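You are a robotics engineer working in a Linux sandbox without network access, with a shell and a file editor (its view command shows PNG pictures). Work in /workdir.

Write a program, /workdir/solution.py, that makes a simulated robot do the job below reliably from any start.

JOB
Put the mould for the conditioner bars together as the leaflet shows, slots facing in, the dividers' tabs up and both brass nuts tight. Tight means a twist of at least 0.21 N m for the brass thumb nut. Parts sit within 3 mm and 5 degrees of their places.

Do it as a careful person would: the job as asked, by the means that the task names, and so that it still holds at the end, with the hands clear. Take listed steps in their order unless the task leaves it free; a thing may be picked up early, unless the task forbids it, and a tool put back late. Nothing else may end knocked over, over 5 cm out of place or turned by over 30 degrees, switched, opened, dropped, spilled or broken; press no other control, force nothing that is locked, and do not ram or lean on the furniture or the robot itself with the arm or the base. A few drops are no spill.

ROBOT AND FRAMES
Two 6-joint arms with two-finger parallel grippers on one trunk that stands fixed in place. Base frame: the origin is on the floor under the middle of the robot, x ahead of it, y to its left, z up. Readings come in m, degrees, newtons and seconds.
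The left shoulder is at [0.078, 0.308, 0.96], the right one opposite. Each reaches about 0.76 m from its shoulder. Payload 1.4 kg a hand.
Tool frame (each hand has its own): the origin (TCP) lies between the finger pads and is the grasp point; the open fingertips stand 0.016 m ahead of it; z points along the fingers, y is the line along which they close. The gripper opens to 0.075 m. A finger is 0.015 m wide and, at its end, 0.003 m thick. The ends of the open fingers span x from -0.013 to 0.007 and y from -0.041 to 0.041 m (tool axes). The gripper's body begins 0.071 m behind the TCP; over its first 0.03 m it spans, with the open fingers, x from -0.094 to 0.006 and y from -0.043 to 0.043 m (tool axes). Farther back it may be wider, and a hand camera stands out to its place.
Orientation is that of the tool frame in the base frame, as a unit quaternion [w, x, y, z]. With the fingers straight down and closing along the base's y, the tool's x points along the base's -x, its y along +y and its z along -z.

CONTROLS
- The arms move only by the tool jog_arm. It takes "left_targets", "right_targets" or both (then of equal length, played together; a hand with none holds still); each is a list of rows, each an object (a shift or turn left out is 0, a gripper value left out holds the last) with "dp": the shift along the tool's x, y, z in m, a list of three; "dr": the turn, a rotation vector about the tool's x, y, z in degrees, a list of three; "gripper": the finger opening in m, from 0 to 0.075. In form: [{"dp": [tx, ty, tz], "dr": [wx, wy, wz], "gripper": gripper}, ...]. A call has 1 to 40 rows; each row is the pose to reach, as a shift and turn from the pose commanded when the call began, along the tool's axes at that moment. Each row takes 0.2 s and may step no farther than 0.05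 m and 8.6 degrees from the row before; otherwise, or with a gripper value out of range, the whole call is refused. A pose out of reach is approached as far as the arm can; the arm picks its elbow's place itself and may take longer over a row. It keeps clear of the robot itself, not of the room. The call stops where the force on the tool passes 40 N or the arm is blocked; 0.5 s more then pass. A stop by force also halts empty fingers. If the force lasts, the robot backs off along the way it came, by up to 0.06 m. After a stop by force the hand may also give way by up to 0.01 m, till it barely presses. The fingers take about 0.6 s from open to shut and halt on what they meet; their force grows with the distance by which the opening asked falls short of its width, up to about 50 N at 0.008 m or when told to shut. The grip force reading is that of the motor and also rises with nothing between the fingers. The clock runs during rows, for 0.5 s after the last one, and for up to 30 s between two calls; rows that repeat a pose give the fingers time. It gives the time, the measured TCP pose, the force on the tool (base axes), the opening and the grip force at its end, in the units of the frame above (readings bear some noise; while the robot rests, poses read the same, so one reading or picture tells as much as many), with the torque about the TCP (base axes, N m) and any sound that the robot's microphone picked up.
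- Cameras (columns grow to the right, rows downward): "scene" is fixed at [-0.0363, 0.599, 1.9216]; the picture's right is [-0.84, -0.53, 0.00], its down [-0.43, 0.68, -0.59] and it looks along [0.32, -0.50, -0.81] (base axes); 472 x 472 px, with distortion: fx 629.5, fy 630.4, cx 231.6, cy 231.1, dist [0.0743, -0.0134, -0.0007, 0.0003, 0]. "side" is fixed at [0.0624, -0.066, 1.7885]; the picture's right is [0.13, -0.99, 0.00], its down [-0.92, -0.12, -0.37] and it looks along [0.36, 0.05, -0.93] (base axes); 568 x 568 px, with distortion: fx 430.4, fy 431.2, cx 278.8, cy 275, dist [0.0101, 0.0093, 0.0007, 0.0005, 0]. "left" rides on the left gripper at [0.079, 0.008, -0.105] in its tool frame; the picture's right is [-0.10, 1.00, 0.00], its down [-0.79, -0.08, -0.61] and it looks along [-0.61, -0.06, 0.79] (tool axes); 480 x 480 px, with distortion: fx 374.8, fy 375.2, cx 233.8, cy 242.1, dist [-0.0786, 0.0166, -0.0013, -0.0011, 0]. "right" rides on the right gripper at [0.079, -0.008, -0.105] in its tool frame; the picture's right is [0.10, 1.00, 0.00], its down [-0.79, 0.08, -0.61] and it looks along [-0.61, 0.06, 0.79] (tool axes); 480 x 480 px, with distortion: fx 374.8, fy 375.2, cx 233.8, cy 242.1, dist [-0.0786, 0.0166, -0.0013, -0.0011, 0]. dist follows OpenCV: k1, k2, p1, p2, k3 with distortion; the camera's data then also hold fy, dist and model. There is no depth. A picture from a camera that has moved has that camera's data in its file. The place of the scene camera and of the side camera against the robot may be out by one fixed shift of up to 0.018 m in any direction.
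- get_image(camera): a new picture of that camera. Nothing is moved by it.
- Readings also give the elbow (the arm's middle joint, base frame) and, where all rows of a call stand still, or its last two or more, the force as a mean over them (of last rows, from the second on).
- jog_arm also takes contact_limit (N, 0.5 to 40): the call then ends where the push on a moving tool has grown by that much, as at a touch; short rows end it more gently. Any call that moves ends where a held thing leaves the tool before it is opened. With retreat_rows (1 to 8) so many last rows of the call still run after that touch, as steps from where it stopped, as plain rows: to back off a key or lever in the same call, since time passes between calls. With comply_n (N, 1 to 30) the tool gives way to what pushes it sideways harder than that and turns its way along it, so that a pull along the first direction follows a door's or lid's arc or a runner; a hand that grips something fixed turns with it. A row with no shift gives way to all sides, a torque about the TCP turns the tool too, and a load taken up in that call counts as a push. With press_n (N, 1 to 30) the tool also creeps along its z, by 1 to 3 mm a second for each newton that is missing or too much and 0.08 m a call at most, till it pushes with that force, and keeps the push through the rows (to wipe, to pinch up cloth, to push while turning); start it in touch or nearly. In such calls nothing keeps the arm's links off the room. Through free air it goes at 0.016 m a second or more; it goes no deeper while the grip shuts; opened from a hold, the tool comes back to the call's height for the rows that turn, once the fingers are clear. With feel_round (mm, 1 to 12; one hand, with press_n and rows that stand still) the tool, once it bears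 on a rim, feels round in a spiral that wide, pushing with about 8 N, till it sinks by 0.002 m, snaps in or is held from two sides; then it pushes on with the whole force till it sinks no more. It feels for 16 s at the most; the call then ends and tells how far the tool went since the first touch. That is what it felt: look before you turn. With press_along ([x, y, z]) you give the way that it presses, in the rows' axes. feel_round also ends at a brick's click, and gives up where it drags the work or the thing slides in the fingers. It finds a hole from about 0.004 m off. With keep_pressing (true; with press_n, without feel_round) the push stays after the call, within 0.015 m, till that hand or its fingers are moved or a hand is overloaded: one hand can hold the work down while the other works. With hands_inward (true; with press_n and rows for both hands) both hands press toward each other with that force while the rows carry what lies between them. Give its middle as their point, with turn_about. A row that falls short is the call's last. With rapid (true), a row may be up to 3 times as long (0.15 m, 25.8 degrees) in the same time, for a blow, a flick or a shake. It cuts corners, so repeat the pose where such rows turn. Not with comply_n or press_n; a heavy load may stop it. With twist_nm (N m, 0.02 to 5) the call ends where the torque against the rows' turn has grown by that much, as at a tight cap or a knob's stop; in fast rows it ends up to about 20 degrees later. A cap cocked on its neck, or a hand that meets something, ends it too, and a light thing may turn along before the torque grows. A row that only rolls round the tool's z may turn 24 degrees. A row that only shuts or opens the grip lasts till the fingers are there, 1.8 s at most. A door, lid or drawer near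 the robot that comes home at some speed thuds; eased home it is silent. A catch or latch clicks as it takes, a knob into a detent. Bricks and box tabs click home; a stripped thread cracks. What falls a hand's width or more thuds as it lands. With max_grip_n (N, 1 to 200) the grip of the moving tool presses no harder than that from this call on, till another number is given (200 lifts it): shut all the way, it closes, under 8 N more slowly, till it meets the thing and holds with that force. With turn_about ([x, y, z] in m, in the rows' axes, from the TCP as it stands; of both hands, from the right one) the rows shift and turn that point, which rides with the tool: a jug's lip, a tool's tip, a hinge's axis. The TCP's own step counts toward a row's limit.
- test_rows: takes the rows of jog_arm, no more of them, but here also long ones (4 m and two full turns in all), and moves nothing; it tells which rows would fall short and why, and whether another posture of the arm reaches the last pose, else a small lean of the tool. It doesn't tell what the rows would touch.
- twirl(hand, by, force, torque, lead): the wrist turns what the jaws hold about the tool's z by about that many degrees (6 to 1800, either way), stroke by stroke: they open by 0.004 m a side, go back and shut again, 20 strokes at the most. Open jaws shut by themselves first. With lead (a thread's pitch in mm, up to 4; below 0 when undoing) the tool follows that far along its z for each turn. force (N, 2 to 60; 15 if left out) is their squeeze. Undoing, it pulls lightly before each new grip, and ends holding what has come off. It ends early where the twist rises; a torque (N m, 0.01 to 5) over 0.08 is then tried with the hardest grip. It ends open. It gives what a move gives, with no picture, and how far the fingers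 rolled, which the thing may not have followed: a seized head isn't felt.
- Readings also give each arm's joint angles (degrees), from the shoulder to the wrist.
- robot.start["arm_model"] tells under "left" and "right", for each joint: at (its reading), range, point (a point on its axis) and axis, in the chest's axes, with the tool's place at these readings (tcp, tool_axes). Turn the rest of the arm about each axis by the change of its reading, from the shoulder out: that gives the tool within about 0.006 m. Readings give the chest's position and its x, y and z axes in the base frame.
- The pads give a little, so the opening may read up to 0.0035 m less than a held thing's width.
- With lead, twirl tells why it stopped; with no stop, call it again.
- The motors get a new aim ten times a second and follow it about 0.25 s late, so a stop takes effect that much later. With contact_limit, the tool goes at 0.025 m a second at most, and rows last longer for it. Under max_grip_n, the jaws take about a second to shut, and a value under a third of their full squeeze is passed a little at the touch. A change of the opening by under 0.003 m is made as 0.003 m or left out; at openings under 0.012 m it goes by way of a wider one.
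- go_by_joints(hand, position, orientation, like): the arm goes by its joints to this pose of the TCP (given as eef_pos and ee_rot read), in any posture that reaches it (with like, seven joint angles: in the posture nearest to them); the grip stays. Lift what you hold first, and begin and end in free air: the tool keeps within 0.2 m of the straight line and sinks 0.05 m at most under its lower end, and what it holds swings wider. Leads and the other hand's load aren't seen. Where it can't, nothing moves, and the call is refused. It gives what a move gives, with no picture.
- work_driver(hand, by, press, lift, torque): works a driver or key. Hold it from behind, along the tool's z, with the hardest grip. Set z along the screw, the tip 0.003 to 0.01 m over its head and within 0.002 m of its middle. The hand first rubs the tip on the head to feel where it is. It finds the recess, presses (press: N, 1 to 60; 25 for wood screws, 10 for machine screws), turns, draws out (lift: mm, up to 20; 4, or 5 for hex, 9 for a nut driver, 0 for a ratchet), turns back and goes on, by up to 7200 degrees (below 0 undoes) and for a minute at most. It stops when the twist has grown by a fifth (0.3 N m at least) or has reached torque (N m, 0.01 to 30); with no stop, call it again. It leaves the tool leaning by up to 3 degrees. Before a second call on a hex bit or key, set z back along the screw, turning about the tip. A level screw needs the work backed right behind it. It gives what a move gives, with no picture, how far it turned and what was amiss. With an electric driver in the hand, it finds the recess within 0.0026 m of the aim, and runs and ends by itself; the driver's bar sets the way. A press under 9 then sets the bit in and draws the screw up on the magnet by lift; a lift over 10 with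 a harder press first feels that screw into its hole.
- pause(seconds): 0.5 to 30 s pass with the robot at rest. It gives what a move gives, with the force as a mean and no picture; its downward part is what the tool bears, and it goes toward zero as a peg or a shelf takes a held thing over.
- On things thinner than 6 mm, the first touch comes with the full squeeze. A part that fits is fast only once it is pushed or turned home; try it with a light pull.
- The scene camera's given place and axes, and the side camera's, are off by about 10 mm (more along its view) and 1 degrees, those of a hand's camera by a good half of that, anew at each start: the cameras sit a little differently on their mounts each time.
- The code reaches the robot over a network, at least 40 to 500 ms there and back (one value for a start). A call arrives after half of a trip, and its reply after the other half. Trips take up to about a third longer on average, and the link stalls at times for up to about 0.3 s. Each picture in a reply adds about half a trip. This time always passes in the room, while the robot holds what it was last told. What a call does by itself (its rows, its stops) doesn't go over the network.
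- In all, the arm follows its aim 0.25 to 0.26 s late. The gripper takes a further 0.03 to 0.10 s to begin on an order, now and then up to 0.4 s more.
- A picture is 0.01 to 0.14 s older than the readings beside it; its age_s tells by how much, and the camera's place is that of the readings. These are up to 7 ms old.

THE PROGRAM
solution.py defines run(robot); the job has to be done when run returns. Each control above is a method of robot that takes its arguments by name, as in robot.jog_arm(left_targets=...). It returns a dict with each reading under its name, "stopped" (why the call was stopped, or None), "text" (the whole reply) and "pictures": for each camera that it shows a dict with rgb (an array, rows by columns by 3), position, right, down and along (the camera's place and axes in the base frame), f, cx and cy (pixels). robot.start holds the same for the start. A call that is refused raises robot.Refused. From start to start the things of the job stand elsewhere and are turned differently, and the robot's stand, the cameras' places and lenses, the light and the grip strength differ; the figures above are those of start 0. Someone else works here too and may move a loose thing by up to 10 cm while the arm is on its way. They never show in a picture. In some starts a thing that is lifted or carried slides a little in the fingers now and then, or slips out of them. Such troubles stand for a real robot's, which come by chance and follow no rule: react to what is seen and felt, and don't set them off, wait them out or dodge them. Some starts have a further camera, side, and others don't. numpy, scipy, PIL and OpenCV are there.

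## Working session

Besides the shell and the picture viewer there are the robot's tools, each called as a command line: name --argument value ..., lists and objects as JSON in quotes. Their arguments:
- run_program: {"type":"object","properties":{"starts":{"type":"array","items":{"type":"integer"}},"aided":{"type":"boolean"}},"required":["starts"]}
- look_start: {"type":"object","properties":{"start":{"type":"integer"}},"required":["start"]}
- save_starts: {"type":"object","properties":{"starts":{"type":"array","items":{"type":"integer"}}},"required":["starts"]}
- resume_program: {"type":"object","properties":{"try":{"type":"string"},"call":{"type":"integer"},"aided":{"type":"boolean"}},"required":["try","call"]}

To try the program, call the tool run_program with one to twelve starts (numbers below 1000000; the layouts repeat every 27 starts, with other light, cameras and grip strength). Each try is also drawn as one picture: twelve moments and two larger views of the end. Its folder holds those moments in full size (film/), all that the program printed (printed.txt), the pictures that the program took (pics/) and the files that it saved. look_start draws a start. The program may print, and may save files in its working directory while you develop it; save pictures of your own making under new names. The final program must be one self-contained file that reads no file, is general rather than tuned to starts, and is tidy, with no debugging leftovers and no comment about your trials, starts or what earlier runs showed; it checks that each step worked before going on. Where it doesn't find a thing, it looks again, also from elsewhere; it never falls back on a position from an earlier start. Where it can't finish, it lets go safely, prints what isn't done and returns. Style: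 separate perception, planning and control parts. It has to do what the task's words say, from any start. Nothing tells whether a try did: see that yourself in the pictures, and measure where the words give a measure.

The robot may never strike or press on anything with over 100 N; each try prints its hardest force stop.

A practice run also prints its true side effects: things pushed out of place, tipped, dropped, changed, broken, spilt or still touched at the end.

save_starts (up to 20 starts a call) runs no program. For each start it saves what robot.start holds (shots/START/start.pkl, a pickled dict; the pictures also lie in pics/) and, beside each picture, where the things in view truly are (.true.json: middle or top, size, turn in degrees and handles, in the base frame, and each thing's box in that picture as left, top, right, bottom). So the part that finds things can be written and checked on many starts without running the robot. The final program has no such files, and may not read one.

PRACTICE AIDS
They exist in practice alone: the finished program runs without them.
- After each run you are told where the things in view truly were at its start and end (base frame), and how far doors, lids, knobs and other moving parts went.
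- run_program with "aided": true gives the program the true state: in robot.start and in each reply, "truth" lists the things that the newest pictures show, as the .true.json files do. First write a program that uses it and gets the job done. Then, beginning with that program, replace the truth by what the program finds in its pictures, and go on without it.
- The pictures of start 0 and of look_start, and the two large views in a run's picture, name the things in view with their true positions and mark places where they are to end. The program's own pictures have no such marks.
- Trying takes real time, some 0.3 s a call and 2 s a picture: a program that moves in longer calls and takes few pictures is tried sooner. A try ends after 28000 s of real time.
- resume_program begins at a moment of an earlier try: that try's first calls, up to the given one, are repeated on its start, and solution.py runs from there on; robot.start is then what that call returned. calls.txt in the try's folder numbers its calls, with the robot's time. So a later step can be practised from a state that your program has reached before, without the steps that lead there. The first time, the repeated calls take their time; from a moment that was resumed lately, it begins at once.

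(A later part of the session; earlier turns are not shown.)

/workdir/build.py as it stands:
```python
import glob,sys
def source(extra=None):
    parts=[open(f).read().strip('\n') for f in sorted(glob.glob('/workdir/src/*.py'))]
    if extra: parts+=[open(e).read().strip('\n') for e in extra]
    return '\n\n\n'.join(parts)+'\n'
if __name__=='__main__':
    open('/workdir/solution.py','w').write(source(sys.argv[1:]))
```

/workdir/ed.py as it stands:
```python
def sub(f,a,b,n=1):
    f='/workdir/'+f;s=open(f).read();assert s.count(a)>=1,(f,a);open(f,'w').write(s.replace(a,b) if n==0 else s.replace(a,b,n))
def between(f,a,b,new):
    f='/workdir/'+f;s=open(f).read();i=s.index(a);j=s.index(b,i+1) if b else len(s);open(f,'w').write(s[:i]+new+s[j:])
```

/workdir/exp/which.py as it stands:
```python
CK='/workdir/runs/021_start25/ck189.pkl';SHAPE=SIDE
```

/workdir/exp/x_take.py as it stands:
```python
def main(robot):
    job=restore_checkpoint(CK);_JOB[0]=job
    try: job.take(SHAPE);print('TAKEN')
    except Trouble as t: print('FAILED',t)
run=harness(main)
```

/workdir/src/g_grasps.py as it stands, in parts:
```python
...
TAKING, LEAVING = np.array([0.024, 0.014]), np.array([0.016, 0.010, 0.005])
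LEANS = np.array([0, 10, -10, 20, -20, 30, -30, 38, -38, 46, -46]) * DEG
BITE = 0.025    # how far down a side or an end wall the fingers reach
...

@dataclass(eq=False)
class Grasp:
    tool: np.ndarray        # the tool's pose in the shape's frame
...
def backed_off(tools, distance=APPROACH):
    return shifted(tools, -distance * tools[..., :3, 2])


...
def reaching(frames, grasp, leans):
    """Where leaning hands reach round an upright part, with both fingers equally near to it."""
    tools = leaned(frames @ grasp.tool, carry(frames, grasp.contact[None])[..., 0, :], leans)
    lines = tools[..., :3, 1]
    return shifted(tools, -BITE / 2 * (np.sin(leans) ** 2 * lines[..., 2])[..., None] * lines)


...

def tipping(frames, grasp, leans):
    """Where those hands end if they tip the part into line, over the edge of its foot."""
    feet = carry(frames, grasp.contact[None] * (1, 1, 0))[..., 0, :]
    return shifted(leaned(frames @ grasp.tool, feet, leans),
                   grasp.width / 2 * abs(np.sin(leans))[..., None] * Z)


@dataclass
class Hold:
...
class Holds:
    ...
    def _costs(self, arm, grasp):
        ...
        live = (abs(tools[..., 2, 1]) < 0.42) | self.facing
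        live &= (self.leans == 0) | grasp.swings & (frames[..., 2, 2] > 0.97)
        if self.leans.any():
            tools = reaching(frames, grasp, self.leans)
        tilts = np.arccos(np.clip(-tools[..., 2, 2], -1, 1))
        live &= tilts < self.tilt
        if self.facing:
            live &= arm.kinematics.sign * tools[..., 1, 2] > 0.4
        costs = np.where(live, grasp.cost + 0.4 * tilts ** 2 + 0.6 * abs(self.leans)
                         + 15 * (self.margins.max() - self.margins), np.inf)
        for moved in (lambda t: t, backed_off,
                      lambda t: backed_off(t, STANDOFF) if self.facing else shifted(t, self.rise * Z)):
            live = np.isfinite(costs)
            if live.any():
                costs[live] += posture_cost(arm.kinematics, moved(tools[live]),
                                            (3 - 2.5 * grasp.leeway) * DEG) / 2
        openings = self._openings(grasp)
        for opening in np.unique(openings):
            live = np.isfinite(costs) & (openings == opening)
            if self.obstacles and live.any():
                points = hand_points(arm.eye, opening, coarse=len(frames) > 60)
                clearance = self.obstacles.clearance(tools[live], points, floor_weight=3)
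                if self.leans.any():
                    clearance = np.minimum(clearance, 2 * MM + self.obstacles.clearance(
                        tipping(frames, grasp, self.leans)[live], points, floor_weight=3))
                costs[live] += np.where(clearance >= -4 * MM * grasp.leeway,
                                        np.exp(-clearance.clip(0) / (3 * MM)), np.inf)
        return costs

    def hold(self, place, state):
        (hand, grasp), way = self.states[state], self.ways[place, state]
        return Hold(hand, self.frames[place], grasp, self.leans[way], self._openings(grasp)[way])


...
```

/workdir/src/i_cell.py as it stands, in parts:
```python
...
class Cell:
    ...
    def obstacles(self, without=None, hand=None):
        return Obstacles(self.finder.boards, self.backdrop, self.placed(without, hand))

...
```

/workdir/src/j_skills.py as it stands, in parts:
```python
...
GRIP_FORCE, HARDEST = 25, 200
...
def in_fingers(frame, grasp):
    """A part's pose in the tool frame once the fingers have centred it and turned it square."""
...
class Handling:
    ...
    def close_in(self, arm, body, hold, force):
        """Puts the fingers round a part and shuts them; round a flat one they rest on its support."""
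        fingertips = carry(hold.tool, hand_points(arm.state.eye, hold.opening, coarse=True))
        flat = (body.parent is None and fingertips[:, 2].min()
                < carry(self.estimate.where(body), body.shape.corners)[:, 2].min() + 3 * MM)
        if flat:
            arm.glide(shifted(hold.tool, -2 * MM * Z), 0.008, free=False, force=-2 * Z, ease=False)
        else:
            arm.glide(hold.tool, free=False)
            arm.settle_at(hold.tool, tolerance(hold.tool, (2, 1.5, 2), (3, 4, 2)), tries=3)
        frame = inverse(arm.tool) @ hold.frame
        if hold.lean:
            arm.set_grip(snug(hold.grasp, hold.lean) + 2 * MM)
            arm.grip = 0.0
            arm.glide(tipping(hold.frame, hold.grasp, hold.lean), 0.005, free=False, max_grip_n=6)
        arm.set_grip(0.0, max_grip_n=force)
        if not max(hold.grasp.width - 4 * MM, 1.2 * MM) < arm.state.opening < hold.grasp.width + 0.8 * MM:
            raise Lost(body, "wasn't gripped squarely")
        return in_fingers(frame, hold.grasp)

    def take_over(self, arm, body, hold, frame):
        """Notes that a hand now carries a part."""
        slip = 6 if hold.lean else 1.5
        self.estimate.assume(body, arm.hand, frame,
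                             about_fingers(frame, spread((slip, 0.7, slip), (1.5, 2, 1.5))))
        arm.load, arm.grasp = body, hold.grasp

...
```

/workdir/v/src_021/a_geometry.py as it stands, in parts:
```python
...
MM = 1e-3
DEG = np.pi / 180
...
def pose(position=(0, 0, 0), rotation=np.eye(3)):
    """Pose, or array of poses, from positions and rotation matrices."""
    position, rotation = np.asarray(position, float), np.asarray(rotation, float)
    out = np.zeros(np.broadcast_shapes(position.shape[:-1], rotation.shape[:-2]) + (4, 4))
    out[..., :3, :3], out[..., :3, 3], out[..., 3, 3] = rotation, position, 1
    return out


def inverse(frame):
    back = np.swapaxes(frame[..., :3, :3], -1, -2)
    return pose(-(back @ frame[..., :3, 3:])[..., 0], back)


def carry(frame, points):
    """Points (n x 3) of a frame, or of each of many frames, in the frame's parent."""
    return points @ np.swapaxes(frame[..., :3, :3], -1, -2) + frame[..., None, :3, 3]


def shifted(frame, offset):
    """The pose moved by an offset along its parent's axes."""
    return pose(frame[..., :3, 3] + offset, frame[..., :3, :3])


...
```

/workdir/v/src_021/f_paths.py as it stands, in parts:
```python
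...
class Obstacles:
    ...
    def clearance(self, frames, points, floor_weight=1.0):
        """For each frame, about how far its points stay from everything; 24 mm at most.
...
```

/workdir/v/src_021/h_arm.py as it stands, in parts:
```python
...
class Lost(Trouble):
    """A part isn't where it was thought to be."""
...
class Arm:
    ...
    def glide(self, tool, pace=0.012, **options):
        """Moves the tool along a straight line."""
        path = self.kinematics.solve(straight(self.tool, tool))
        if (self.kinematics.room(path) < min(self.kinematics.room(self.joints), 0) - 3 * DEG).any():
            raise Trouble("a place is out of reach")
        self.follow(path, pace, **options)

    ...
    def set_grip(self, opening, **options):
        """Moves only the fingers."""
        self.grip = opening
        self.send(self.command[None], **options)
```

```bash
cd /workdir && cat src/f_paths.py src/f_seats.py; sed -n 1,282p src/b_shapes.py
```

```text
# ======================================================================================
# Planning: free space, paths and viewpoints
# ======================================================================================

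def thin_out(points, cell):
    """One of the points in each cube of a lattice."""
    return points[np.unique(np.floor(points / cell), axis=0, return_index=True)[1]]


WIDE_OPEN = 0.075
BEAM_TOP = 0.93     # of the beam that bears the arms, along the near edge of the maps
PARTS_TOP = BOARD_Z + DIVIDER.high[2]
FINGER_POINTS = [np.vstack([finger.corners, thin_out(finger.points, 4 * MM),
                            thin_out(finger.skin, 9 * MM)]) for finger in FINGERS]


def hand_points(eye, opening, coarse=False):
    """Points all over a gripper with its wrist and camera, in the tool frame."""
    stalk = np.linspace((0, 0, -0.12), eye[:3, 3] - 0.02 * Z, 8)
    body = np.vstack([PALM.corners, PALM.skin, WRIST.corners, WRIST.skin, stalk,
                      carry(eye, CAMERA.corners), carry(eye, CAMERA.skin)])
    fingers = [points + s * opening / 2 * Y for points, s in zip(FINGER_POINTS, (-1, 1))]
    if coarse:
        return np.vstack([thin_out(body, 45 * MM)] + [points[:20] for points in fingers]
                         + [thin_out(points, 18 * MM) for points in fingers])
    return np.vstack([body] + fingers)


class Obstacles:
    """The table's contents as height maps, for telling how clear of them points are."""

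    GRID = Grid(2 * MM)
    MARGINS = np.array([0, 2, 4, 8, 14, 24]) * MM

    def __init__(self, boards, backdrop, placed):
        grid = self.GRID
        on_board = cv2.dilate(boards.astype(np.uint8), np.ones((3, 3)))[MAP.index(grid.points)]
        self.ground = np.where(on_board, BOARD_Z, TABLE_Z)
        behind = grid.points[..., 0] - backdrop[MAP.index(grid.points[0])[1]]
        heights = np.where(behind > 0, TABLE_Z + 0.03 + 3 * behind, 0).astype(np.float32)
        heights[0, abs(grid.points[0, :, 1]) < 0.38] = BEAM_TOP
        solids = [carry(frame, solid.corners) for shape, frame in placed for solid in shape.solids]
        self.things = np.zeros(grid.shape, np.float32)
        for corners in sorted(solids, key=lambda corners: corners[:, 2].max()):
            grid.fill(self.things, corners, float(corners[:, 2].max()))
        heights = np.maximum(heights, self.things)
        sizes = 2 * np.rint(self.MARGINS / grid.cell).astype(int) + 1
        self.grown = np.stack([cv2.dilate(heights, cv2.getStructuringElement(cv2.MORPH_ELLIPSE, (k, k)))
                               for k in sizes], -1)

    def clearance(self, frames, points, floor_weight=1.0):
        """For each frame, about how far its points stay from everything; 24 mm at most.

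        The distance to the table or a board counts floor_weight times, or not at all for 0.
        """
        out = []
        for start in range(0, len(frames), 200):
            world = carry(frames[start:start + 200], points).astype(np.float32)
            cells = self.GRID.index(world)
            gaps = (world[..., 2:] - self.grown[cells]).min(1)
            floor = floor_weight * (world[..., 2] - self.ground[cells]).min(1) if floor_weight else 1
            out.append(np.minimum(np.minimum(gaps, self.MARGINS).max(1), floor))
        return np.concatenate(out + [[]])


def backdrop_line(boards, placed):
    """For each column of the map, the x from which on nothing is known to be free.

    The leaflet and whatever else stands behind the work lies beyond this line.
    """
    covered = boards.astype(np.uint8)
    for shape, frame in placed:
        MAP.fill(covered, carry(frame, shape.corners), 1)
    farthest = (covered * MAP.points[..., 0]).max(0).astype(np.float32)
    return np.maximum(cv2.dilate(farthest[None], np.ones((1, 61)))[0] + 0.045, 0.6)


def table_top(boards, backdrop, base):
    """Mask of where the table is known to be, from what rests on it."""
    resting_points = np.vstack([MAP.points[boards], carry(base, BASE.corners)[:, :2]])
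    low, high = resting_points.min(0), resting_points.max(0)
    x, y = MAP.points[..., 0], MAP.points[..., 1]
    return boards | (x > low[0] + 5 * MM) & (x < backdrop) & (y > low[1]) & (y < high[1])


def straight(start, end, step=8 * MM):
    """Tool poses along a straight line, without the first."""
    twist = twist_between(start, end)
    count = int(max(length(twist[:3]) / step, length(twist[3:]) / (2.5 * DEG))) + 1
    return np.array([twisted(start, twist * k / count) for k in range(1, count + 1)])


def swept(start, end, step=2.5 * DEG):
    """Joint angles along a straight line in joint space, without the first."""
    return np.linspace(start, end, int(abs(end - start).max() / step) + 2)[1:]


def raised(kinematics, tool, height):
    """Joint angles on the way up by a height, drawn in toward the shoulder where need be."""
    inward = unit((kinematics.origin - tool[:3, 3]) * (1, 1, 0))
    path = [kinematics.solve(tool)]
    for lift in np.linspace(0, height, int(height / 0.01) + 1)[1:]:
        options = kinematics.solve(shifted(tool, lift * Z + np.outer(np.linspace(0, 0.1, 51), inward)))
        fine = kinematics.room(options) > min(kinematics.room(path[0]), 4 * DEG) - 1e-3
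        if not fine.any():
            return None
        path.append(options[fine.argmax()])


def plan_path(kinematics, obstacles, points, start, goal):
    """The lowest way up, across and down between two postures that keeps the points clear.

    A long way passes over the height of the loose parts, too, since they may have been moved.
    Gives the clearance on the way across, and the path.
    """
    tools = kinematics.tool(np.array([start, goal]))
    distance = length(tools[1, :2, 3] - tools[0, :2, 3])
    wanted = 14 * MM if distance > 0.03 else min(14 * MM, *obstacles.clearance(tools, points))
    ends = []
    for tool in tools:
        lifts = [raised(kinematics, tool, height) for height in (0, 0.02, 0.04, 0.07, 0.1, 0.13, 0.17)]
        ends.append([lift for lift in lifts if lift is not None])
    best, best_clearance = None, -np.inf
    for up, down in sorted(itertools.product(*ends), key=lambda pair: len(pair[0]) + len(pair[1])):
        across = swept(up[-1], down[-1])
        tools = kinematics.tool(across)
        clearance = obstacles.clearance(tools, points).min()
        if distance > 0.1:
            clearance = min(clearance, max(carry(tools, points)[..., 2].min() - PARTS_TOP, 5 * MM))
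        if clearance > best_clearance:
            best, best_clearance = np.vstack([up[1:], across, down[::-1][1:]]), clearance
        if clearance > wanted - 0.1 * MM:
            break
    return best_clearance, best


def plan_way(kinematics, obstacles, points, start, goal):
    """A clear path between two postures, if need be by way of a high one; None without one."""
    clearance, path = plan_path(kinematics, obstacles, points, start, goal)
    if clearance > 3 * MM:
        return path
    slew, roll = (start + goal)[[0, 5]] / 2 / DEG
    for radius, height, tilt in ((0.42, 0.98, 20), (0.34, 0.97, 0), (0.5, 1.02, 45)):
        via = polar_posture(kinematics, slew, radius, height, tilt, roll)
        legs = [plan_path(kinematics, obstacles, points, *ends) for ends in ((start, via), (via, goal))]
        if min(legs[0][0], legs[1][0]) > clearance:
            clearance, path = min(legs[0][0], legs[1][0]), np.vstack([legs[0][1], legs[1][1]])
    return path if clearance > 0 else None


def view_postures(kinematics, eye, target, distances, elevations=(88, 72, 56, 42)):
    """Postures whose camera has a point in the open part of its picture.

    Gives the joint angles, the tool poses and the directions of sight.
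    """
    tilt = turns(0, 17 * DEG)
    distance, elevation, azimuth, roll = np.array(list(itertools.product(
        distances, elevations, range(0, 360, 30), range(0, 360, 20)))).T
    sight = turns(2, azimuth * DEG) @ turns(1, (90 + elevation) * DEG)
    cameras = pose(target - distance[:, None] * sight[..., 2], sight @ turns(2, roll * DEG) @ tilt.T)
    tools = cameras @ inverse(eye)
    joints = kinematics.solve(tools)
    fine = kinematics.room(joints) > 5 * DEG
    return joints[fine], tools[fine], sight[fine, :, 2]


def polar_posture(kinematics, slew, radius, height, tilt, roll):
    """Joint angles that put the tool at a place around its shoulder; angles in degrees."""
    bearing = turns(2, kinematics.sign * slew * DEG)
    rotation = (bearing @ turns(1, -tilt * DEG) @ np.diag([-1.0, 1, -1])
                @ turns(2, kinematics.sign * roll * DEG))
    return kinematics.solve(pose(kinematics.origin * (1, 1, 0) + bearing @ X * radius + height * Z,
                                 rotation))


PARKING = (-40, 0.30, 0.96, 0, -30)
SURVEY = [(-24, 0.31, 0.95, 0, 0), (-22, 0.44, 0.94, 8, 0), (-24, 0.57, 0.94, 30, -95),
          (16, 0.57, 0.94, 26, -80), (4, 0.46, 0.94, 10, 10), (-2, 0.57, 0.94, 28, 90),
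          (42, 0.58, 0.94, 30, 95), (52, 0.44, 0.93, 3, 70), (36, 0.45, 0.94, 10, 0),
          (44, 0.33, 0.95, 0, 10), (26, 0.30, 0.92, 12, -20), (5, 0.30, 0.95, 0, 0)]
# ======================================================================================
# Planning: where the parts belong
# ======================================================================================

def across_base(xs, z):
    return pose(np.array([(x, 0, z) for x in xs]) * MM, turns(2, np.pi / 2))


# The leaflet's steps, in their order: each shape with its poses on the base.
SEATS = {
    SIDE: pose(np.array([(0, s * GROOVE_Y, SLAB_TOP) for s in (-1, 1)]) * MM, [UPRIGHT, FLIP_Z]),
    WALL: across_base((-WIDE_SLOT_X, WIDE_SLOT_X), FLOOR_TOP),
    DIVIDER: across_base(np.arange(-2, 3) * SLOT_PITCH, FLOOR_TOP),
    BAR: across_base((-STUD_X, STUD_X), SLAB_TOP + SIDE_HEIGHT),
    NUT: across_base((-STUD_X, STUD_X), SLAB_TOP + SIDE_HEIGHT + BAR_THICK),
}
# How far above its seat each part first meets what guides it.
ENTRY = {SIDE: 11.2 * MM, WALL: 47 * MM, DIVIDER: 47 * MM, BAR: 20 * MM, NUT: 10 * MM}
THREAD_START, THREAD_PITCH = 8 * MM, 1.25 * MM
STROKE_STEP = 4 * DEG
# The tool on a nut that it turns; pitched by the first angle, it has its wrist on the stud's axis.
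ON_NUT = [pose(14 * MM * Z, FLIP_X @ turns(1, pitch * DEG)) @ pose(-7 * MM * Z) for pitch in (-14, -20, -7, 0)]


def true_seat(shape, seat, sides):
    """A seat on the base; that of a plate lies between the slots of the sides as they stand."""
    if shape not in (WALL, DIVIDER):
        return seat
    slots = [carry(side.frame, np.array([carry(inverse(side.seat), seat[None, :3, 3])[0]
                                         * (1, 0, 1) + 4.5 * MM * Y]))[0] for side in sides]
    across = (slots[1] - slots[0]) * np.sign((slots[1] - slots[0]) @ seat[:3, 0])
    return pose(np.r_[np.mean(slots, 0)[:2], seat[2, 3]], turns(2, np.arctan2(across[1], across[0])))


def stroke(kinematics, axis, tool, rise=0.0):
    """The longest clockwise sweep of a tool, given in a frame, round that frame's z axis.

    The tool must be able to rise so far from anywhere on it.
    """
    tools = axis @ pose(rotation=turns(2, -np.arange(0, 4 * np.pi, STROKE_STEP))) @ tool
    fine = kinematics.room(kinematics.solve(np.array([tools, shifted(tools, rise * Z)]))).min(0) > 4 * DEG
    runs = np.split(np.arange(len(fine)), np.flatnonzero(np.diff(fine)) + 1)
    return tools[max((run for run in runs if fine[run[0]]), key=len, default=[])]
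# ======================================================================================
# Models: shapes of the parts and of the gripper (their tables are in millimetres)
# ======================================================================================

TABLE_Z = 0.740
BOARD_Z = 0.748
BOARD_SIZE = np.array([0.31, 0.27])

FEET, SLAB_TOP = 2.0, 20.0
FLOOR_TOP = SLAB_TOP + 8.0
STUD_X, STUD_TOP = 103.0, 95.0
GROOVE_Y = 36.5
SIDE_HEIGHT = 55.0
SLOT_PITCH, WIDE_SLOT_X = 24.0, 75.5
NARROW_SLOT, WIDE_SLOT, SLOT_DEPTH = 3.6, 10.6, 4.7
BAR_THICK, LIP_DEPTH = 10.0, 9.0
COLLAR_HEIGHT, NUT_HEIGHT = 8.0, 20.0


class Solid:
    """A convex piece of a shape."""

    def __init__(self, corners_mm, material):
        self.corners = np.array(corners_mm, float) * MM
        self.material = material
        self.planes = np.unique(ConvexHull(self.corners).equations.round(7) + 0.0, axis=0)
        self.centre = (self.corners.min(0) + self.corners.max(0)) / 2
        self.radius = length(self.corners - self.centre).max()

    def depth(self, points):
        """Signed distance to the nearest face plane; negative inside."""
        return (points @ self.planes[:, :3].T + self.planes[:, 3]).max(-1)

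    def edges(self):
        """Each edge as its two ends and the normals of the faces that meet in it."""
        on_face = abs(self.corners @ self.planes[:, :3].T + self.planes[:, 3]) < 1e-6
        for i, j in itertools.combinations(range(len(self.planes)), 2):
            shared = self.corners[on_face[:, i] & on_face[:, j]]
            if len(shared) > 1:
                along = shared @ np.cross(self.planes[i, :3], self.planes[j, :3])
                yield (shared[along.argmin()], shared[along.argmax()],
                       self.planes[i, :3], self.planes[j, :3])

    def faces(self):
        """Each face as a fan of triangles."""
        return self.corners[ConvexHull(self.corners).simplices]


class Shape:
    """A union of solids, with points along its edges and on its faces.

    A hole is given as its centre, its radius and the sign of its face's normal along z.
    A short edge still gets the fewest points, near its middle: a plate seen edge-on is
    placed along its width by such edges alone.
    """

    def __init__(self, name, material, solids, holes=(), spacing=2 * MM, fewest=0):
        self.name, self.material, self.solids = name, material, solids
        self.corners = np.vstack([solid.corners for solid in solids])
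        self.low, self.high = self.corners.min(0), self.corners.max(0)
        self.centre = (self.low + self.high) / 2
        self.radius = length(self.corners - self.centre).max()
        rows = [row for solid in solids for row in self._edge_points(solid, spacing, fewest)]
        for centre, radius, sign in holes:
            ring = turns(2, np.arange(0, 360, 20) * DEG)
            rows.append(np.c_[(ring @ X * radius + centre) * MM, ring @ Y,
                              np.tile(sign * Z, (len(ring), 2))])
        self.points, self.tangents, self.normals_a, self.normals_b = np.split(
            np.vstack(rows), 4, axis=1)
        self.skin = self._skin_points(2 * spacing)

    def depth(self, points):
        return np.min([solid.depth(points) for solid in self.solids], axis=0)

    def _edge_points(self, solid, spacing, fewest):
        """Points on a solid's edges, without those where another solid continues it."""
        for start, end, normal_a, normal_b in solid.edges():
            count = int(length(end - start) / spacing + 0.3)
            shares = (np.arange(count) + 0.5) / max(count, 1)
            if count < fewest and abs(unit(end - start)[1]) > 0.9:
                count, shares = fewest, np.linspace(0.3, 0.7, fewest)
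            if not count:
                continue
            points = start + np.outer(shares, end - start)
            tangent = unit(end - start)
            angles = (np.arange(24) + 0.37) * 15 * DEG
            ring = 0.2 * MM * (np.outer(np.cos(angles), normal_a)
                               + np.outer(np.sin(angles), np.cross(tangent, normal_a)))
            around = points[:, None] + ring
            filled = (self.depth(around) < 0).sum(1)
            alike = np.any([other.depth(around) < 0 for other in self.solids
                            if other.material == solid.material], axis=0).sum(1)
            own = (solid.depth(around) < 0).sum(1)
            keep = (filled < 24) & ((alike != 12) | (own == 12))
            yield np.c_[points, np.tile(np.r_[tangent, normal_a, normal_b], (count, 1))][keep]

    def _skin_points(self, spacing):
        """Points spread evenly over the outer faces."""
        triangles = np.vstack([solid.faces() for solid in self.solids])
        spans = triangles[:, 1:] - triangles[:, :1]
        areas = length(np.cross(spans[:, 0], spans[:, 1])) / 2
        count = int(areas.sum() / spacing ** 2) + 1
        chosen = np.searchsorted(np.cumsum(areas), (np.arange(count) + 0.5) / count * areas.sum())
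        weights = np.outer(np.arange(count), [0.754877666, 0.569840291]) % 1
        weights = np.where(weights.sum(1, keepdims=True) > 1, 1 - weights, weights)
        points = triangles[chosen, 0] + np.einsum("nk,nkd->nd", weights, spans[chosen])
        return points[self.depth(points) > -0.01 * MM]


def block(xs, ys, zs):
    return list(itertools.product(xs, ys, zs))


def disc(radius, zs, x=0.0, facets=20):
    angles = np.arange(facets) * 2 * np.pi / facets
    return [(x + radius * np.cos(a), radius * np.sin(a), z) for a in angles for z in zs]


def base_shape():
    """Origin on the table under the middle; x along the studs."""
    top = SLAB_TOP
    solids = [Solid(block((-130, 130), (-62, 62), (FEET, top)), "granite"),
              Solid(block((-5, 5), (-5, 5), (0, FEET)), "dark"),
              Solid(block((-121, 121), (-29, 29), (top, top + 5.3))
                    + block((-121, 121), (-27.6, 27.6), (FLOOR_TOP,)), "white")]
    for s in (-1, 1):
        solids += [
            Solid(block((-129.2, 129.2), (44 * s, 52.7 * s), (top, top + 8))
                  + block((-129.2, 129.2), (45.8 * s, 50.8 * s), (top + 11.2,)), "white"),
            Solid(block((121.2 * s, 129.2 * s), (-44, 44), (top, top + 8))
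                  + block((123.4 * s, 127.3 * s), (-44, 44), (top + 11.2,)), "white"),
            Solid(disc(4, (FLOOR_TOP, STUD_TOP), STUD_X * s, 16), "steel")]
    return Shape("base", "granite", solids, spacing=3 * MM)


def side_shape():
    """Origin under the middle; x along its length; the slots open toward +y."""
    slots = ([(-WIDE_SLOT_X, WIDE_SLOT)] + [(k * SLOT_PITCH, NARROW_SLOT) for k in range(-2, 3)]
             + [(WIDE_SLOT_X, WIDE_SLOT)])
    bounds = [-120] + [x + s * width / 2 for x, width in slots for s in (-1, 1)] + [120]
    root = 7 - SLOT_DEPTH
    solids = [Solid(block((-120, 120), (-7, root), (0, SIDE_HEIGHT)), "brown")]
    for low, high in zip(bounds[::2], bounds[1::2]):
        crown = (low + 1.2 * (low > -120), high - 1.2 * (high < 120))
        solids.append(Solid(block((low, high), (root, 7), (0, SIDE_HEIGHT - 3))
                            + block(crown, (root, 7), (SIDE_HEIGHT,)), "brown"))
    return Shape("side", "brown", solids)


def plate(half_thickness):
    faces = (-half_thickness, half_thickness)
    return block((-33.5, 33.5), faces, (2, 47)) + block((-31.5, 31.5), faces, (0,))


def wall_shape():
    """Origin under the middle; x along its width."""
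    return Shape("end wall", "green", [Solid(plate(5), "green")], fewest=8)


def divider_shape():
    """Origin under the middle; x along its width; the tab points toward +z."""
    tab = block((-17, 17), (-1.5, 1.5), (47, 67)) + block((-13, 13), (-1.5, 1.5), (71,))
    return Shape("divider", "pink", [Solid(plate(1.5), "pink"), Solid(tab, "pink")], fewest=7)


def bar_shape():
    """Origin in the hole at the underside; x along its length; the lips point down."""
    solids = [Solid(block((-52.2, 52.2), (-17, 17), (0, BAR_THICK)), "dark")]
    for s in (-1, 1):
        solids.append(Solid(block((43.9 * s, 52.2 * s), (-17, 17), (-5.5, 0))
                            + block((45.8 * s, 50.2 * s), (-17, 17), (-LIP_DEPTH,)), "dark"))
    return Shape("clamp bar", "dark", solids, [((0, 0, BAR_THICK), 4.7, 1), ((0, 0, 0), 4.7, -1)])


def nut_shape():
    """Origin under the collar; the head lies toward +z."""
    solids = [Solid(disc(14, (COLLAR_HEIGHT, NUT_HEIGHT), facets=24), "brass"),
              Solid(disc(8, (0, COLLAR_HEIGHT)), "brass")]
    return Shape("nut", "brass", solids, [((0, 0, NUT_HEIGHT), 4.1, 1), ((0, 0, 0), 4.1, -1)],
                 spacing=1.6 * MM)


BASE, SIDE, WALL = base_shape(), side_shape(), wall_shape()
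DIVIDER, BAR, NUT = divider_shape(), bar_shape(), nut_shape()
HOLDER = Shape("holder", "board", [Solid(block((-30, 30), (2 * s, 7.5 * s), (0, 14)), "board")
                                   for s in (-1, 1)])

# The finger on the tool's +y side, with y counted from its gripping face.
# Its silhouette in the hand camera runs through these corners.
FINGER_OUTLINE = np.array([(-54.54, 2.32, -41.32), (-6.21, -0.42, 13.88), (6.25, 0.11, 14.48),
                           (8.42, 1.66, 12.23), (8.55, 6.41, -15.27), (7.7, 22.7, -52.0)])
FINGER_TIP = [(6.3, 0, 16.4), (8.4, 1.7, 14.2), (-6.2, 0, 16), (-6.2, 1.7, 14.2),
              (8.5, 6.4, -13.3), (6.3, 0, -13.3), (-31.8, 0.7, -13.3), (-31.8, 3, -13.3)]
FINGER_ROOT = FINGER_TIP[4:] + [(7.4, 25, -55), (7.4, 25, -71), (6.3, 0, -71), (-68, 2, -55),
                                (-68, 2, -71), (-68, 8, -55), (-68, 8, -71)]
FINGERS = [Shape("finger", "dark", [Solid(np.array(piece) * (1, s, 1), "dark")
                                    for piece in (FINGER_TIP, FINGER_ROOT)]) for s in (-1, 1)]
PALM = Shape("palm", "dark", [Solid(block((-94, 8), (-50, 50), (-110, -63)), "dark")],
             spacing=5 * MM)
WRIST = Shape("wrist", "dark", [Solid(block((-82, -6), (-38, 38), (-205, -110)), "dark")],
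              spacing=8 * MM)
CAMERA = Shape("camera", "dark", [Solid(block((-13, 13), (-13, 13), (-25, 3)), "dark")],
               spacing=6 * MM)


def hand_pieces(eye, opening):
    """The fingers, palm, wrist and camera with their poses in the tool frame."""
    return ([(finger, pose(s * opening / 2 * Y)) for finger, s in zip(FINGERS, (-1, 1))]
            + [(PALM, pose()), (WRIST, pose()), (CAMERA, eye)])


# ======================================================================================
# Models: kinematics of an arm
# ======================================================================================

JOINT_LOW = np.array([-120, -88, 32, -88, 2, -118]) * DEG
JOINT_HIGH = np.array([120, 118, 175, 88, 178, 118]) * DEG
UPPER_ARM, FOREARM, WRIST_LINK = 0.264, np.array([0.245, 0, 0.06]), 0.074
TCP_FROM_WRIST = np.array([0.044, 0, 0.1662])
TOOL_AXES = np.array([[0, 0, 1.0], [0, 1, 0], [-1, 0, 0]])
# The weights, in N, of upper arm, forearm, wrist and hand that each joint bears.
LINK_WEIGHTS = np.array([12.0, 10, 5, 7]) * (np.arange(6)[:, None] <= (1, 2, 3, 5))


class Kinematics:
    """One arm; the left one is the mirror image of the right one."""

    def __init__(self, hand):
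        self.sign = 1.0 if hand == "right" else -1.0
        self.origin = np.array([0.06, -0.3 * self.sign, 0.96])
        self.limits = np.array([JOINT_LOW, JOINT_HIGH])

    def chain(self, q):
        """The tool's pose, and each joint's axis and a point on it."""
        s = self.sign
        slew = turns(2, s * q[..., 0])
        upper = slew @ turns(1, q[..., 1])
        fore = upper @ turns(1, q[..., 2] - np.pi / 2)
        link = fore @ turns(1, q[..., 3])
        hand = link @ turns(2, -s * (q[..., 4] - np.pi / 2)) @ turns(0, s * q[..., 5]) @ TOOL_AXES
        shoulder = self.origin + 0.02 * slew[..., 0]
        elbow = shoulder + UPPER_ARM * upper[..., 2]
        pitch = elbow + fore @ FOREARM
        wrist = pitch + WRIST_LINK * link[..., 0]
        axes = [s * slew[..., 2], slew[..., 1], slew[..., 1], slew[..., 1],
                -s * link[..., 2], s * hand[..., 2]]
        points = [self.origin + 0 * shoulder, shoulder, elbow, pitch, wrist, wrist]
        return pose(wrist + hand @ TCP_FROM_WRIST, hand), np.stack(axes, -2), np.stack(points, -2)

    def tool(self, q):
        return self.chain(q)[0]

    def solve(self, tool):
        """Joint angles for a tool pose, or for each of many; the elbow's is 0 out of reach."""
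        wrist = tool[..., :3, 3] - tool[..., :3, :3] @ TCP_FROM_WRIST - self.origin
        slew = np.arctan2(wrist[..., 1], wrist[..., 0])
        local = turns(2, -slew) @ tool[..., :3, :3]
        pitch = np.arctan2(-local[..., 2, 2], local[..., 0, 2])
        swing = np.arcsin(np.clip(local[..., 1, 2], -1, 1))
        x = length(wrist[..., :2]) - 0.02 - WRIST_LINK * np.cos(pitch)
        z = wrist[..., 2] + WRIST_LINK * np.sin(pitch)
        l1, l2, crank = UPPER_ARM, length(FOREARM), np.arctan2(FOREARM[2], FOREARM[0])
        cosine = (x * x + z * z - l1 * l1 - l2 * l2) / (2 * l1 * l2)
        bend = np.arccos(np.clip(cosine, -1, 1))
        shoulder = np.arctan2(x, z) - np.arctan2(l2 * np.sin(bend), l1 + l2 * np.cos(bend))
        elbow = bend + crank
        roll = turns(2, -swing) @ turns(1, -pitch) @ local
        return np.stack([self.sign * slew, shoulder, np.where(cosine < 1, elbow, 0),
                         pitch - shoulder - elbow + np.pi / 2, np.pi / 2 - self.sign * swing,
                         self.sign * np.arctan2(roll[..., 2, 1], roll[..., 1, 1])], -1)

    def gravity_torque(self, q):
        """Rough torque of the links' weight about each joint, in N m."""
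        tool, axes, points = self.chain(q)
        centres = np.array([(points[1] + points[2]) / 2, (points[2] + points[3]) / 2, points[4],
                            0.55 * points[4] + 0.45 * tool[:3, 3]])
        levers = LINK_WEIGHTS @ centres - LINK_WEIGHTS.sum(1, keepdims=True) * points
        return axes[:, 1] * levers[:, 0] - axes[:, 0] * levers[:, 1]

    def room(self, q):
        """Distance to the nearest joint limit; negative outside."""
        return np.minimum(q - self.limits[0], self.limits[1] - q).min(-1)
```

```bash
cd /workdir && cat ed.py && python3 - <<'E'
from ed import *
between('src/g_grasps.py','def tipping(frames','@dataclass\nclass Hold:','''def tipping(frames, grasp, leans):
    """Where those hands move before they shut, so that the upper finger tips the part into line."""
    tools = backed_off(reaching(frames, grasp, leans), -2 * MM)
    lines = tools[..., :3, 1]
    return shifted(tools, -0.9 * BITE * (abs(np.sin(leans)) * lines[..., 2])[..., None] * lines)


''')
sub('src/g_grasps.py','''2 * MM + self.obstacles.clearance(
                        tipping(frames, grasp, self.leans)[live], points, floor_weight=3))''','''3 * MM + self.obstacles.clearance(
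                        tipping(frames, grasp, self.leans)[live], points))''')
sub('src/g_grasps.py','LEANS = np.array([0, 10, -10, 20, -20, 30, -30, 38, -38, 46, -46]) * DEG','LEANS = np.outer([0, 10, 20, 28, 35, 41, 46], (1, -1)).ravel()[1:] * DEG')
sub('src/g_grasps.py','0.6 * abs(self.leans)','0.6 * abs(self.leans) + 3 * self.leans ** 6')
between('src/j_skills.py','        frame = inverse(arm.tool) @ hold.frame\n        if hold.lean:','    def take_over','''        frame = in_fingers(inverse(arm.tool) @ hold.frame, hold.grasp)
        if hold.lean:
            arm.glide(tipping(hold.frame, hold.grasp, hold.lean), 0.008, free=False, wait=0, ease=False)
            arm.set_grip(0.0, max_grip_n=HARDEST)
            tipped = arm.tool @ frame
            gap = carry(tipped, body.shape.corners)[:, 2].min() - hold.frame[2, 3]
            frame = frame @ pose(-gap / tipped[2, 2] * Z)
        arm.set_grip(0.0, max_grip_n=force)
        if not max(hold.grasp.width - 4 * MM, 1.2 * MM) < arm.state.opening < hold.grasp.width + 0.8 * MM:
            raise Lost(body, "wasn't gripped squarely")
        return frame

''')
E
sed -n '/^def tipping/,/^class Hold:/p' src/g_grasps.py; sed -n '/def close_in/,/def take_over/p' src/j_skills.py; python3 build.py exp/harness.py exp/which.py exp/x_take.py
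```

```text
def sub(f,a,b,n=1):
    f='/workdir/'+f;s=open(f).read();assert s.count(a)>=1,(f,a);open(f,'w').write(s.replace(a,b) if n==0 else s.replace(a,b,n))
def between(f,a,b,new):
    f='/workdir/'+f;s=open(f).read();i=s.index(a);j=s.index(b,i+1) if b else len(s);open(f,'w').write(s[:i]+new+s[j:])
def tipping(frames, grasp, leans):
    """Where those hands move before they shut, so that the upper finger tips the part into line."""
    tools = backed_off(reaching(frames, grasp, leans), -2 * MM)
    lines = tools[..., :3, 1]
    return shifted(tools, -0.9 * BITE * (abs(np.sin(leans)) * lines[..., 2])[..., None] * lines)


@dataclass
class Hold:
    def close_in(self, arm, body, hold, force):
        """Puts the fingers round a part and shuts them; round a flat one they rest on its support."""
        fingertips = carry(hold.tool, hand_points(arm.state.eye, hold.opening, coarse=True))
        flat = (body.parent is None and fingertips[:, 2].min()
                < carry(self.estimate.where(body), body.shape.corners)[:, 2].min() + 3 * MM)
        if flat:
            arm.glide(shifted(hold.tool, -2 * MM * Z), 0.008, free=False, force=-2 * Z, ease=False)
        else:
            arm.glide(hold.tool, free=False)
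            arm.settle_at(hold.tool, tolerance(hold.tool, (2, 1.5, 2), (3, 4, 2)), tries=3)
        frame = in_fingers(inverse(arm.tool) @ hold.frame, hold.grasp)
        if hold.lean:
            arm.glide(tipping(hold.frame, hold.grasp, hold.lean), 0.008, free=False, wait=0, ease=False)
            arm.set_grip(0.0, max_grip_n=HARDEST)
            tipped = arm.tool @ frame
            gap = carry(tipped, body.shape.corners)[:, 2].min() - hold.frame[2, 3]
            frame = frame @ pose(-gap / tipped[2, 2] * Z)
        arm.set_grip(0.0, max_grip_n=force)
        if not max(hold.grasp.width - 4 * MM, 1.2 * MM) < arm.state.opening < hold.grasp.width + 0.8 * MM:
            raise Lost(body, "wasn't gripped squarely")
        return frame

    def take_over(self, arm, body, hold, frame):
```

resume_program --try "021_start25" --call 189 --aided true

```text
start 25: the program ran to its end; ended at 461 s after 12 calls; force stops 0; side effects: mould side0 is still touched; picture: runs/026_start25/film.png
truly, at the start (base frame, m): mould base middle [0.61, -0.008, 0.787], turned -27.0 degrees; slotted side middle [0.744, 0.262, 0.775], turned 84.0 degrees; end wall middle [0.665, -0.276, 0.771], turned -93.0 degrees; clamp bar middle [0.551, 0.177, 0.757], turned -103.0 degrees; slotted side middle [0.648, 0.279, 0.775], turned -87.0 degrees; end wall middle [0.661, -0.346, 0.771], turned -93.0 degrees; clamp bar middle [0.43, 0.243, 0.754], turned 3.0 degrees; pink divider middle [0.522, -0.228, 0.783], turned -93.0 degrees; pink divider middle [0.519, -0.278, 0.783], turned -93.0 degrees; pink divider middle [0.517, -0.328, 0.783], turned -93.0 degrees; pink divider middle [0.514, -0.378, 0.783], turned -93.0 degrees; pink divider middle [0.511, -0.428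, 0.783], turned -93.0 degrees; brass thumb nut middle [0.523, 0.424, 0.754], turned 21.0 degrees; brass thumb nut middle [0.55, 0.272, 0.758], turned -1.0 degrees; parts board middle [0.577, -0.331, 0.751], turned -93.0 degrees; parts board middle [0.598, 0.276, 0.744], turned -87.0 degrees
truly, at the end (base frame, m): mould base middle [0.489, -0.034, 0.787], turned -101.0 degrees; slotted side middle [0.752, 0.262, 0.797], turned 86.0 degrees; end wall middle [0.665, -0.276, 0.771], turned -93.0 degrees; clamp bar middle [0.545, 0.18, 0.757], turned -104.0 degrees; slotted side middle [0.453, -0.027, 0.788], turned 79.0 degrees; end wall middle [0.661, -0.346, 0.771], turned -93.0 degrees; clamp bar middle [0.422, 0.245, 0.754], turned 2.0 degrees; pink divider middle [0.522, -0.228, 0.783], turned -93.0 degrees; pink divider middle [0.519, -0.278, 0.783], turned -93.0 degrees; pink divider middle [0.517, -0.328, 0.783], turned -93.0 degrees; pink divider middle [0.514, -0.378, 0.783], turned -93.0 degrees; pink divider middle [0.511, -0.428, 0.783], turned -93.0 degrees; brass thumb nut middle [0.523, 0.424, 0.754], turned 21.0 degrees; brass thumb nut middle [0.543, 0.275, 0.758], turned -2.0 degrees; parts board middle [0.591, 0.279, 0.744], turned -88.0 degrees; parts board middle [0.577, -0.331, 0.751], turned -93.0 degrees
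TAKEN
MB 147 calls 201 sim 461 real 59 robot 48
```

```bash
cd /workdir && cut -c1-260 runs/026_start25/log.txt; echo "CK='/workdir/runs/021_start14/ck225.pkl';SHAPE=WALL" > exp/which.py; python3 build.py exp/harness.py exp/which.py exp/x_take.py
```

```text
[189] CHECKPOINT 
[189] TAKE t=0 
[189] PICK t=0 side left c[12.  0. 42.] tilt 42 lean -41 open 60 at [744. 266. 749.]
[190]    follow l d [-34.35   4.75   8.57 -45.43   6.87 -29.45] miss [-0.29  0.13 -0.11  0.19 -0.03 -0.04] [-0.2  3.2 -1.1] [0.  0.2 0.2] F [-1.3, -0.3, 0.2] w 0.0598
[191]   sight side True n230 e0.87 col0.88 con0.45 s2.8 shift [-2.4 -4.1  0.3] [-0.2 -0.3 -0.2] est-true [-2.4  0.6  1.3] yaw 0.2 tilt 0/0
[192]    follow l d [0.65 0.   0.   0.   0.   0.63] miss [ 0.05  0.02 -0.01 -0.11 -0.06 -0.01] [ 0.3 -0.7  0.1] [-0.  -0.1 -0.1] F [-3.2, 0.4, -0.5] w 0.0598
[192]   settle [-2.4 -6.9  1.1] [-0.3 -0.5 -0.4] -> [-2.   1.2  1.3] [ 0.2 -0.6 -0.2] 0.6
[193]    follow l d [  0.75  11.86 -15.8    3.29   0.53   0.31] miss [-0.14  0.01 -0.53  0.47 -0.17  0.2 ] [0.7 1.2 2.2] [-0.3  0.   0.2] F [3.0, 0.4, 0.3] w 0.0598
[194]    follow l d [ 0.    0.    0.    0.48 -0.41 -0.26] miss [-0.05  0.   -0.03 -0.42  0.12  0.  ] [1.5 0.8 1.4] [ 0.  -0.5  0.1] F [1.7, -0.2, -0.6] w 0.0598
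[195]    follow l d [ 0.    0.    0.    0.47 -0.3   0.  ] miss [-0.04  0.03 -0.09  0.32  0.21 -0.  ] [-0.7  1.2 -0.6] [0.2 0.3 0.2] F [-4.5, -0.3, 0.3] w 0.0598
[196]    follow l d [ 0.    0.    0.   -0.23 -0.36  0.  ] miss [ 0.03 -0.    0.02  0.15  0.06  0.  ] [-0.6 -0.2 -0.5] [0.1 0.2 0. ] F [-3.0, 0.5, -0.2] w 0.0598
[196]   settle [-0.7 -1.2 -2.2] [ 0.3 -0.  -0.2] -> [ 1.4  0.1 -0.4] [ 0.6 -0.7  0.4] 0.8
[197]    follow l d [ 0.22 -1.62  5.68 -4.72  0.88  0.07] miss [-0.05  0.32 -0.5   0.3  -0.2   0.  ] [ 0.3 -0.  -1.1] [-0.1  0.1 -0.1] F [6.0, -0.2, -0.8] w 0.0598
[198]   grip 0.0 -> 0.0135 52.1 moved [1.7 0.3 2.8] [-0.3 -0.6  0.6]
[199]   grip 0.0 -> 0.0138 27.1 moved [ 0.1 -0.  -1.1] [ 0.1 -0.2  0. ]
[200]    follow l d [ 0.   -3.01 -0.96  3.97  0.    0.  ] miss [-0.04  0.4  -0.29 -0.63 -0.09  0.01] [ 2.2  0.  -0.7] [-0.1 -0.5 -0. ] F [1.1, -0.2, -2.0] w 0.0138
[201]   sight side True n161 e0.86 col0.90 con0.79 s2.4 | n161 e0.86 col0.90 con0.80 s2.2 shift [ 4.6 -0.2 -8.5] [0.2 2.2 0.4] est-true [-3.3  1.7 -1.4] yaw -0.0 tilt 40/42
[201] PRINT TAKEN
[201] PRINT MB 147 calls 201 sim 461 real 59 robot 48
```

resume_program --try "021_start14" --call 225 --aided true

```text
start 14: the program ran to its end; ended at 608 s after 11 calls; force stops 0; side effects: mould end1 is still touched; picture: runs/027_start14/film.png
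truly, at the start (base frame, m): mould base middle [0.518, -0.226, 0.787], turned -179.0 degrees; slotted side middle [0.671, 0.087, 0.775], turned 107.0 degrees; end wall middle [0.633, -0.469, 0.771], turned -94.0 degrees; clamp bar middle [0.479, 0.213, 0.754], turned 67.0 degrees; slotted side middle [0.396, 0.132, 0.755], turned 92.0 degrees; end wall middle [0.629, -0.539, 0.771], turned -94.0 degrees; clamp bar middle [0.428, -0.06, 0.754], turned 11.0 degrees; pink divider middle [0.491, -0.42, 0.783], turned -94.0 degrees; pink divider middle [0.488, -0.47, 0.783], turned -94.0 degrees; pink divider middle [0.485, -0.52, 0.783], turned -94.0 degrees; pink divider middle [0.482, -0.57, 0.783], turned -94.0 degrees; pink divider middle [0.479, -0.62, 0.783], turned -94.0 degrees; brass thumb nut middle [0.557, -0.017, 0.758], turned 147.0 degrees; brass thumb nut middle [0.507, 0.043, 0.758], turned 150.0 degrees; folded teal t-shirt middle [0.604, 0.496, 0.769], turned -89.0 degrees; folded grey t-shirt middle [0.621, 0.501, 0.749], turned -91.0 degrees
truly, at the end (base frame, m): mould base middle [0.496, -0.21, 0.787], turned -116.0 degrees; slotted side middle [0.464, -0.194, 0.788], turned 64.0 degrees; end wall middle [0.464, -0.278, 0.792], turned -115.0 degrees; clamp bar middle [0.479, 0.213, 0.754], turned 67.0 degrees; slotted side middle [0.529, -0.225, 0.787], turned 64.0 degrees; end wall middle [0.629, -0.543, 0.797], turned -95.0 degrees; clamp bar middle [0.428, -0.06, 0.754], turned 11.0 degrees; pink divider middle [0.491, -0.42, 0.783], turned -94.0 degrees; pink divider middle [0.488, -0.47, 0.783], turned -94.0 degrees; pink divider middle [0.485, -0.52, 0.783], turned -94.0 degrees; pink divider middle [0.482, -0.57, 0.783], turned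 -94.0 degrees; pink divider middle [0.479, -0.62, 0.783], turned -94.0 degrees; brass thumb nut middle [0.557, -0.017, 0.758], turned 147.0 degrees; brass thumb nut middle [0.507, 0.043, 0.758], turned 150.0 degrees; parts board middle [0.545, -0.524, 0.751], turned -94.0 degrees; folded teal t-shirt middle [0.604, 0.496, 0.769], turned -89.0 degrees
TAKEN
MB 132 calls 236 sim 608 real 38 robot 37
```

```bash
cd /workdir && cut -c1-260 runs/027_start14/log.txt
```

```text
[225] CHECKPOINT 
[225] TAKE t=0 
[225] PICK t=0 end wall right c[ 0.  0. 38.] tilt 41 lean 28 open 47 at [ 631. -542.  749.]
[226]    follow r d [-23.02  40.61 -54.73   2.98   1.58 -55.53] miss [-0.29  0.04 -0.64  0.23  0.04 -0.06] [ 0.9 -3.5  3.1] [-0.2 -0.3 -0.3] F [-1.3, 0.0, -0.2] w 0.0474
[227]   sight end wall True n142 e0.84 col0.97 con0.83 s1.6 shift [-0.6  2.5  0.5] [0.1 0.2 0.1] est-true [ 1.3 -1.3  1.7] yaw 0.4 tilt 1/0
[228]    follow r d [0.47 0.   0.   1.   0.   0.35] miss [-0.06 -0.05  0.03 -0.05 -0.09 -0.16] [ 0.  -0.6  0.3] [-0.  -0.   0.1] F [-1.4, 0.4, -0.8] w 0.0474
[228]   settle [-1.5  5.6 -2.5] [0.3 0.4 0.2] -> [ 0.1  0.4 -0.9] [-0.1 -0.4 -0.1] 0.4
[229]    follow r d [ -1.4   10.92 -13.09   1.44  -0.78  -1.13] miss [ 0.14 -0.26 -0.44  0.33 -0.19 -0.06] [2.4 1.4 4.6] [ 0.  -0.4  0.3] F [-0.7, 0.3, 1.1] w 0.0474
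[230]    follow r d [-0.67  0.    0.    0.87 -2.06  0.  ] miss [ 0.07  0.07 -0.22  0.33  0.14  0.  ] [-0.3  0.5  0.1] [-0.1  0.2 -0. ] F [-2.7, 1.4, 0.4] w 0.0474
[231]    follow r d [ 0.    0.    0.    0.    0.   -0.15] miss [ 0.03  0.08 -0.25  0.07  0.03  0.15] [0.7 0.1 0.5] [ 0.  -0.1 -0.1] F [-5.2, 0.9, 0.3] w 0.0474
[231]   settle [-2.4 -1.4 -4.6] [-0.   0.4 -0.3] -> [ 0.1 -0.9 -1.9] [-1.7 -0.1 -0.9] 1.2
[232]    follow r d [ 0.82  0.59  0.85 -1.93  2.31  0.38] miss [ 0.16 -0.27 -0.3   0.22 -0.18  0.01] [2.3 1.7 4.1] [ 0.  -0.4  0.3] F [-0.5, -0.8, 1.4] w 0.0474
[233]   grip 0.0 -> 0.0092 50.1 moved [ 1.5 -1.7  1.7] [-0.5 -0.6 -0.4]
[234]   grip 0.0 -> 0.0094 26.9 moved [-0.  -0.1  0. ] [-0.1 -0.  -0. ]
[235]    follow r d [-0.   -2.32 -2.31  4.63  0.   -0.  ] miss [ 0.02  0.14  0.7  -0.8   0.09 -0.1 ] [-0.5  0.  -4.2] [-0.1  0.1  0. ] F [-0.8, -0.1, -0.9] w 0.0092
[236]   sight end wall True n 73 e0.94 col0.95 con0.95 s0.8 | n 73 e0.94 col0.96 con0.95 s0.7 shift [-4.1  0.2  0.3] [-0.2 -0.6  0.1] est-true [ 1.4 -1.   1.9] yaw 1.3 tilt 30/29
[236] PRINT TAKEN
[236] PRINT MB 132 calls 236 sim 608 real 38 robot 37
```

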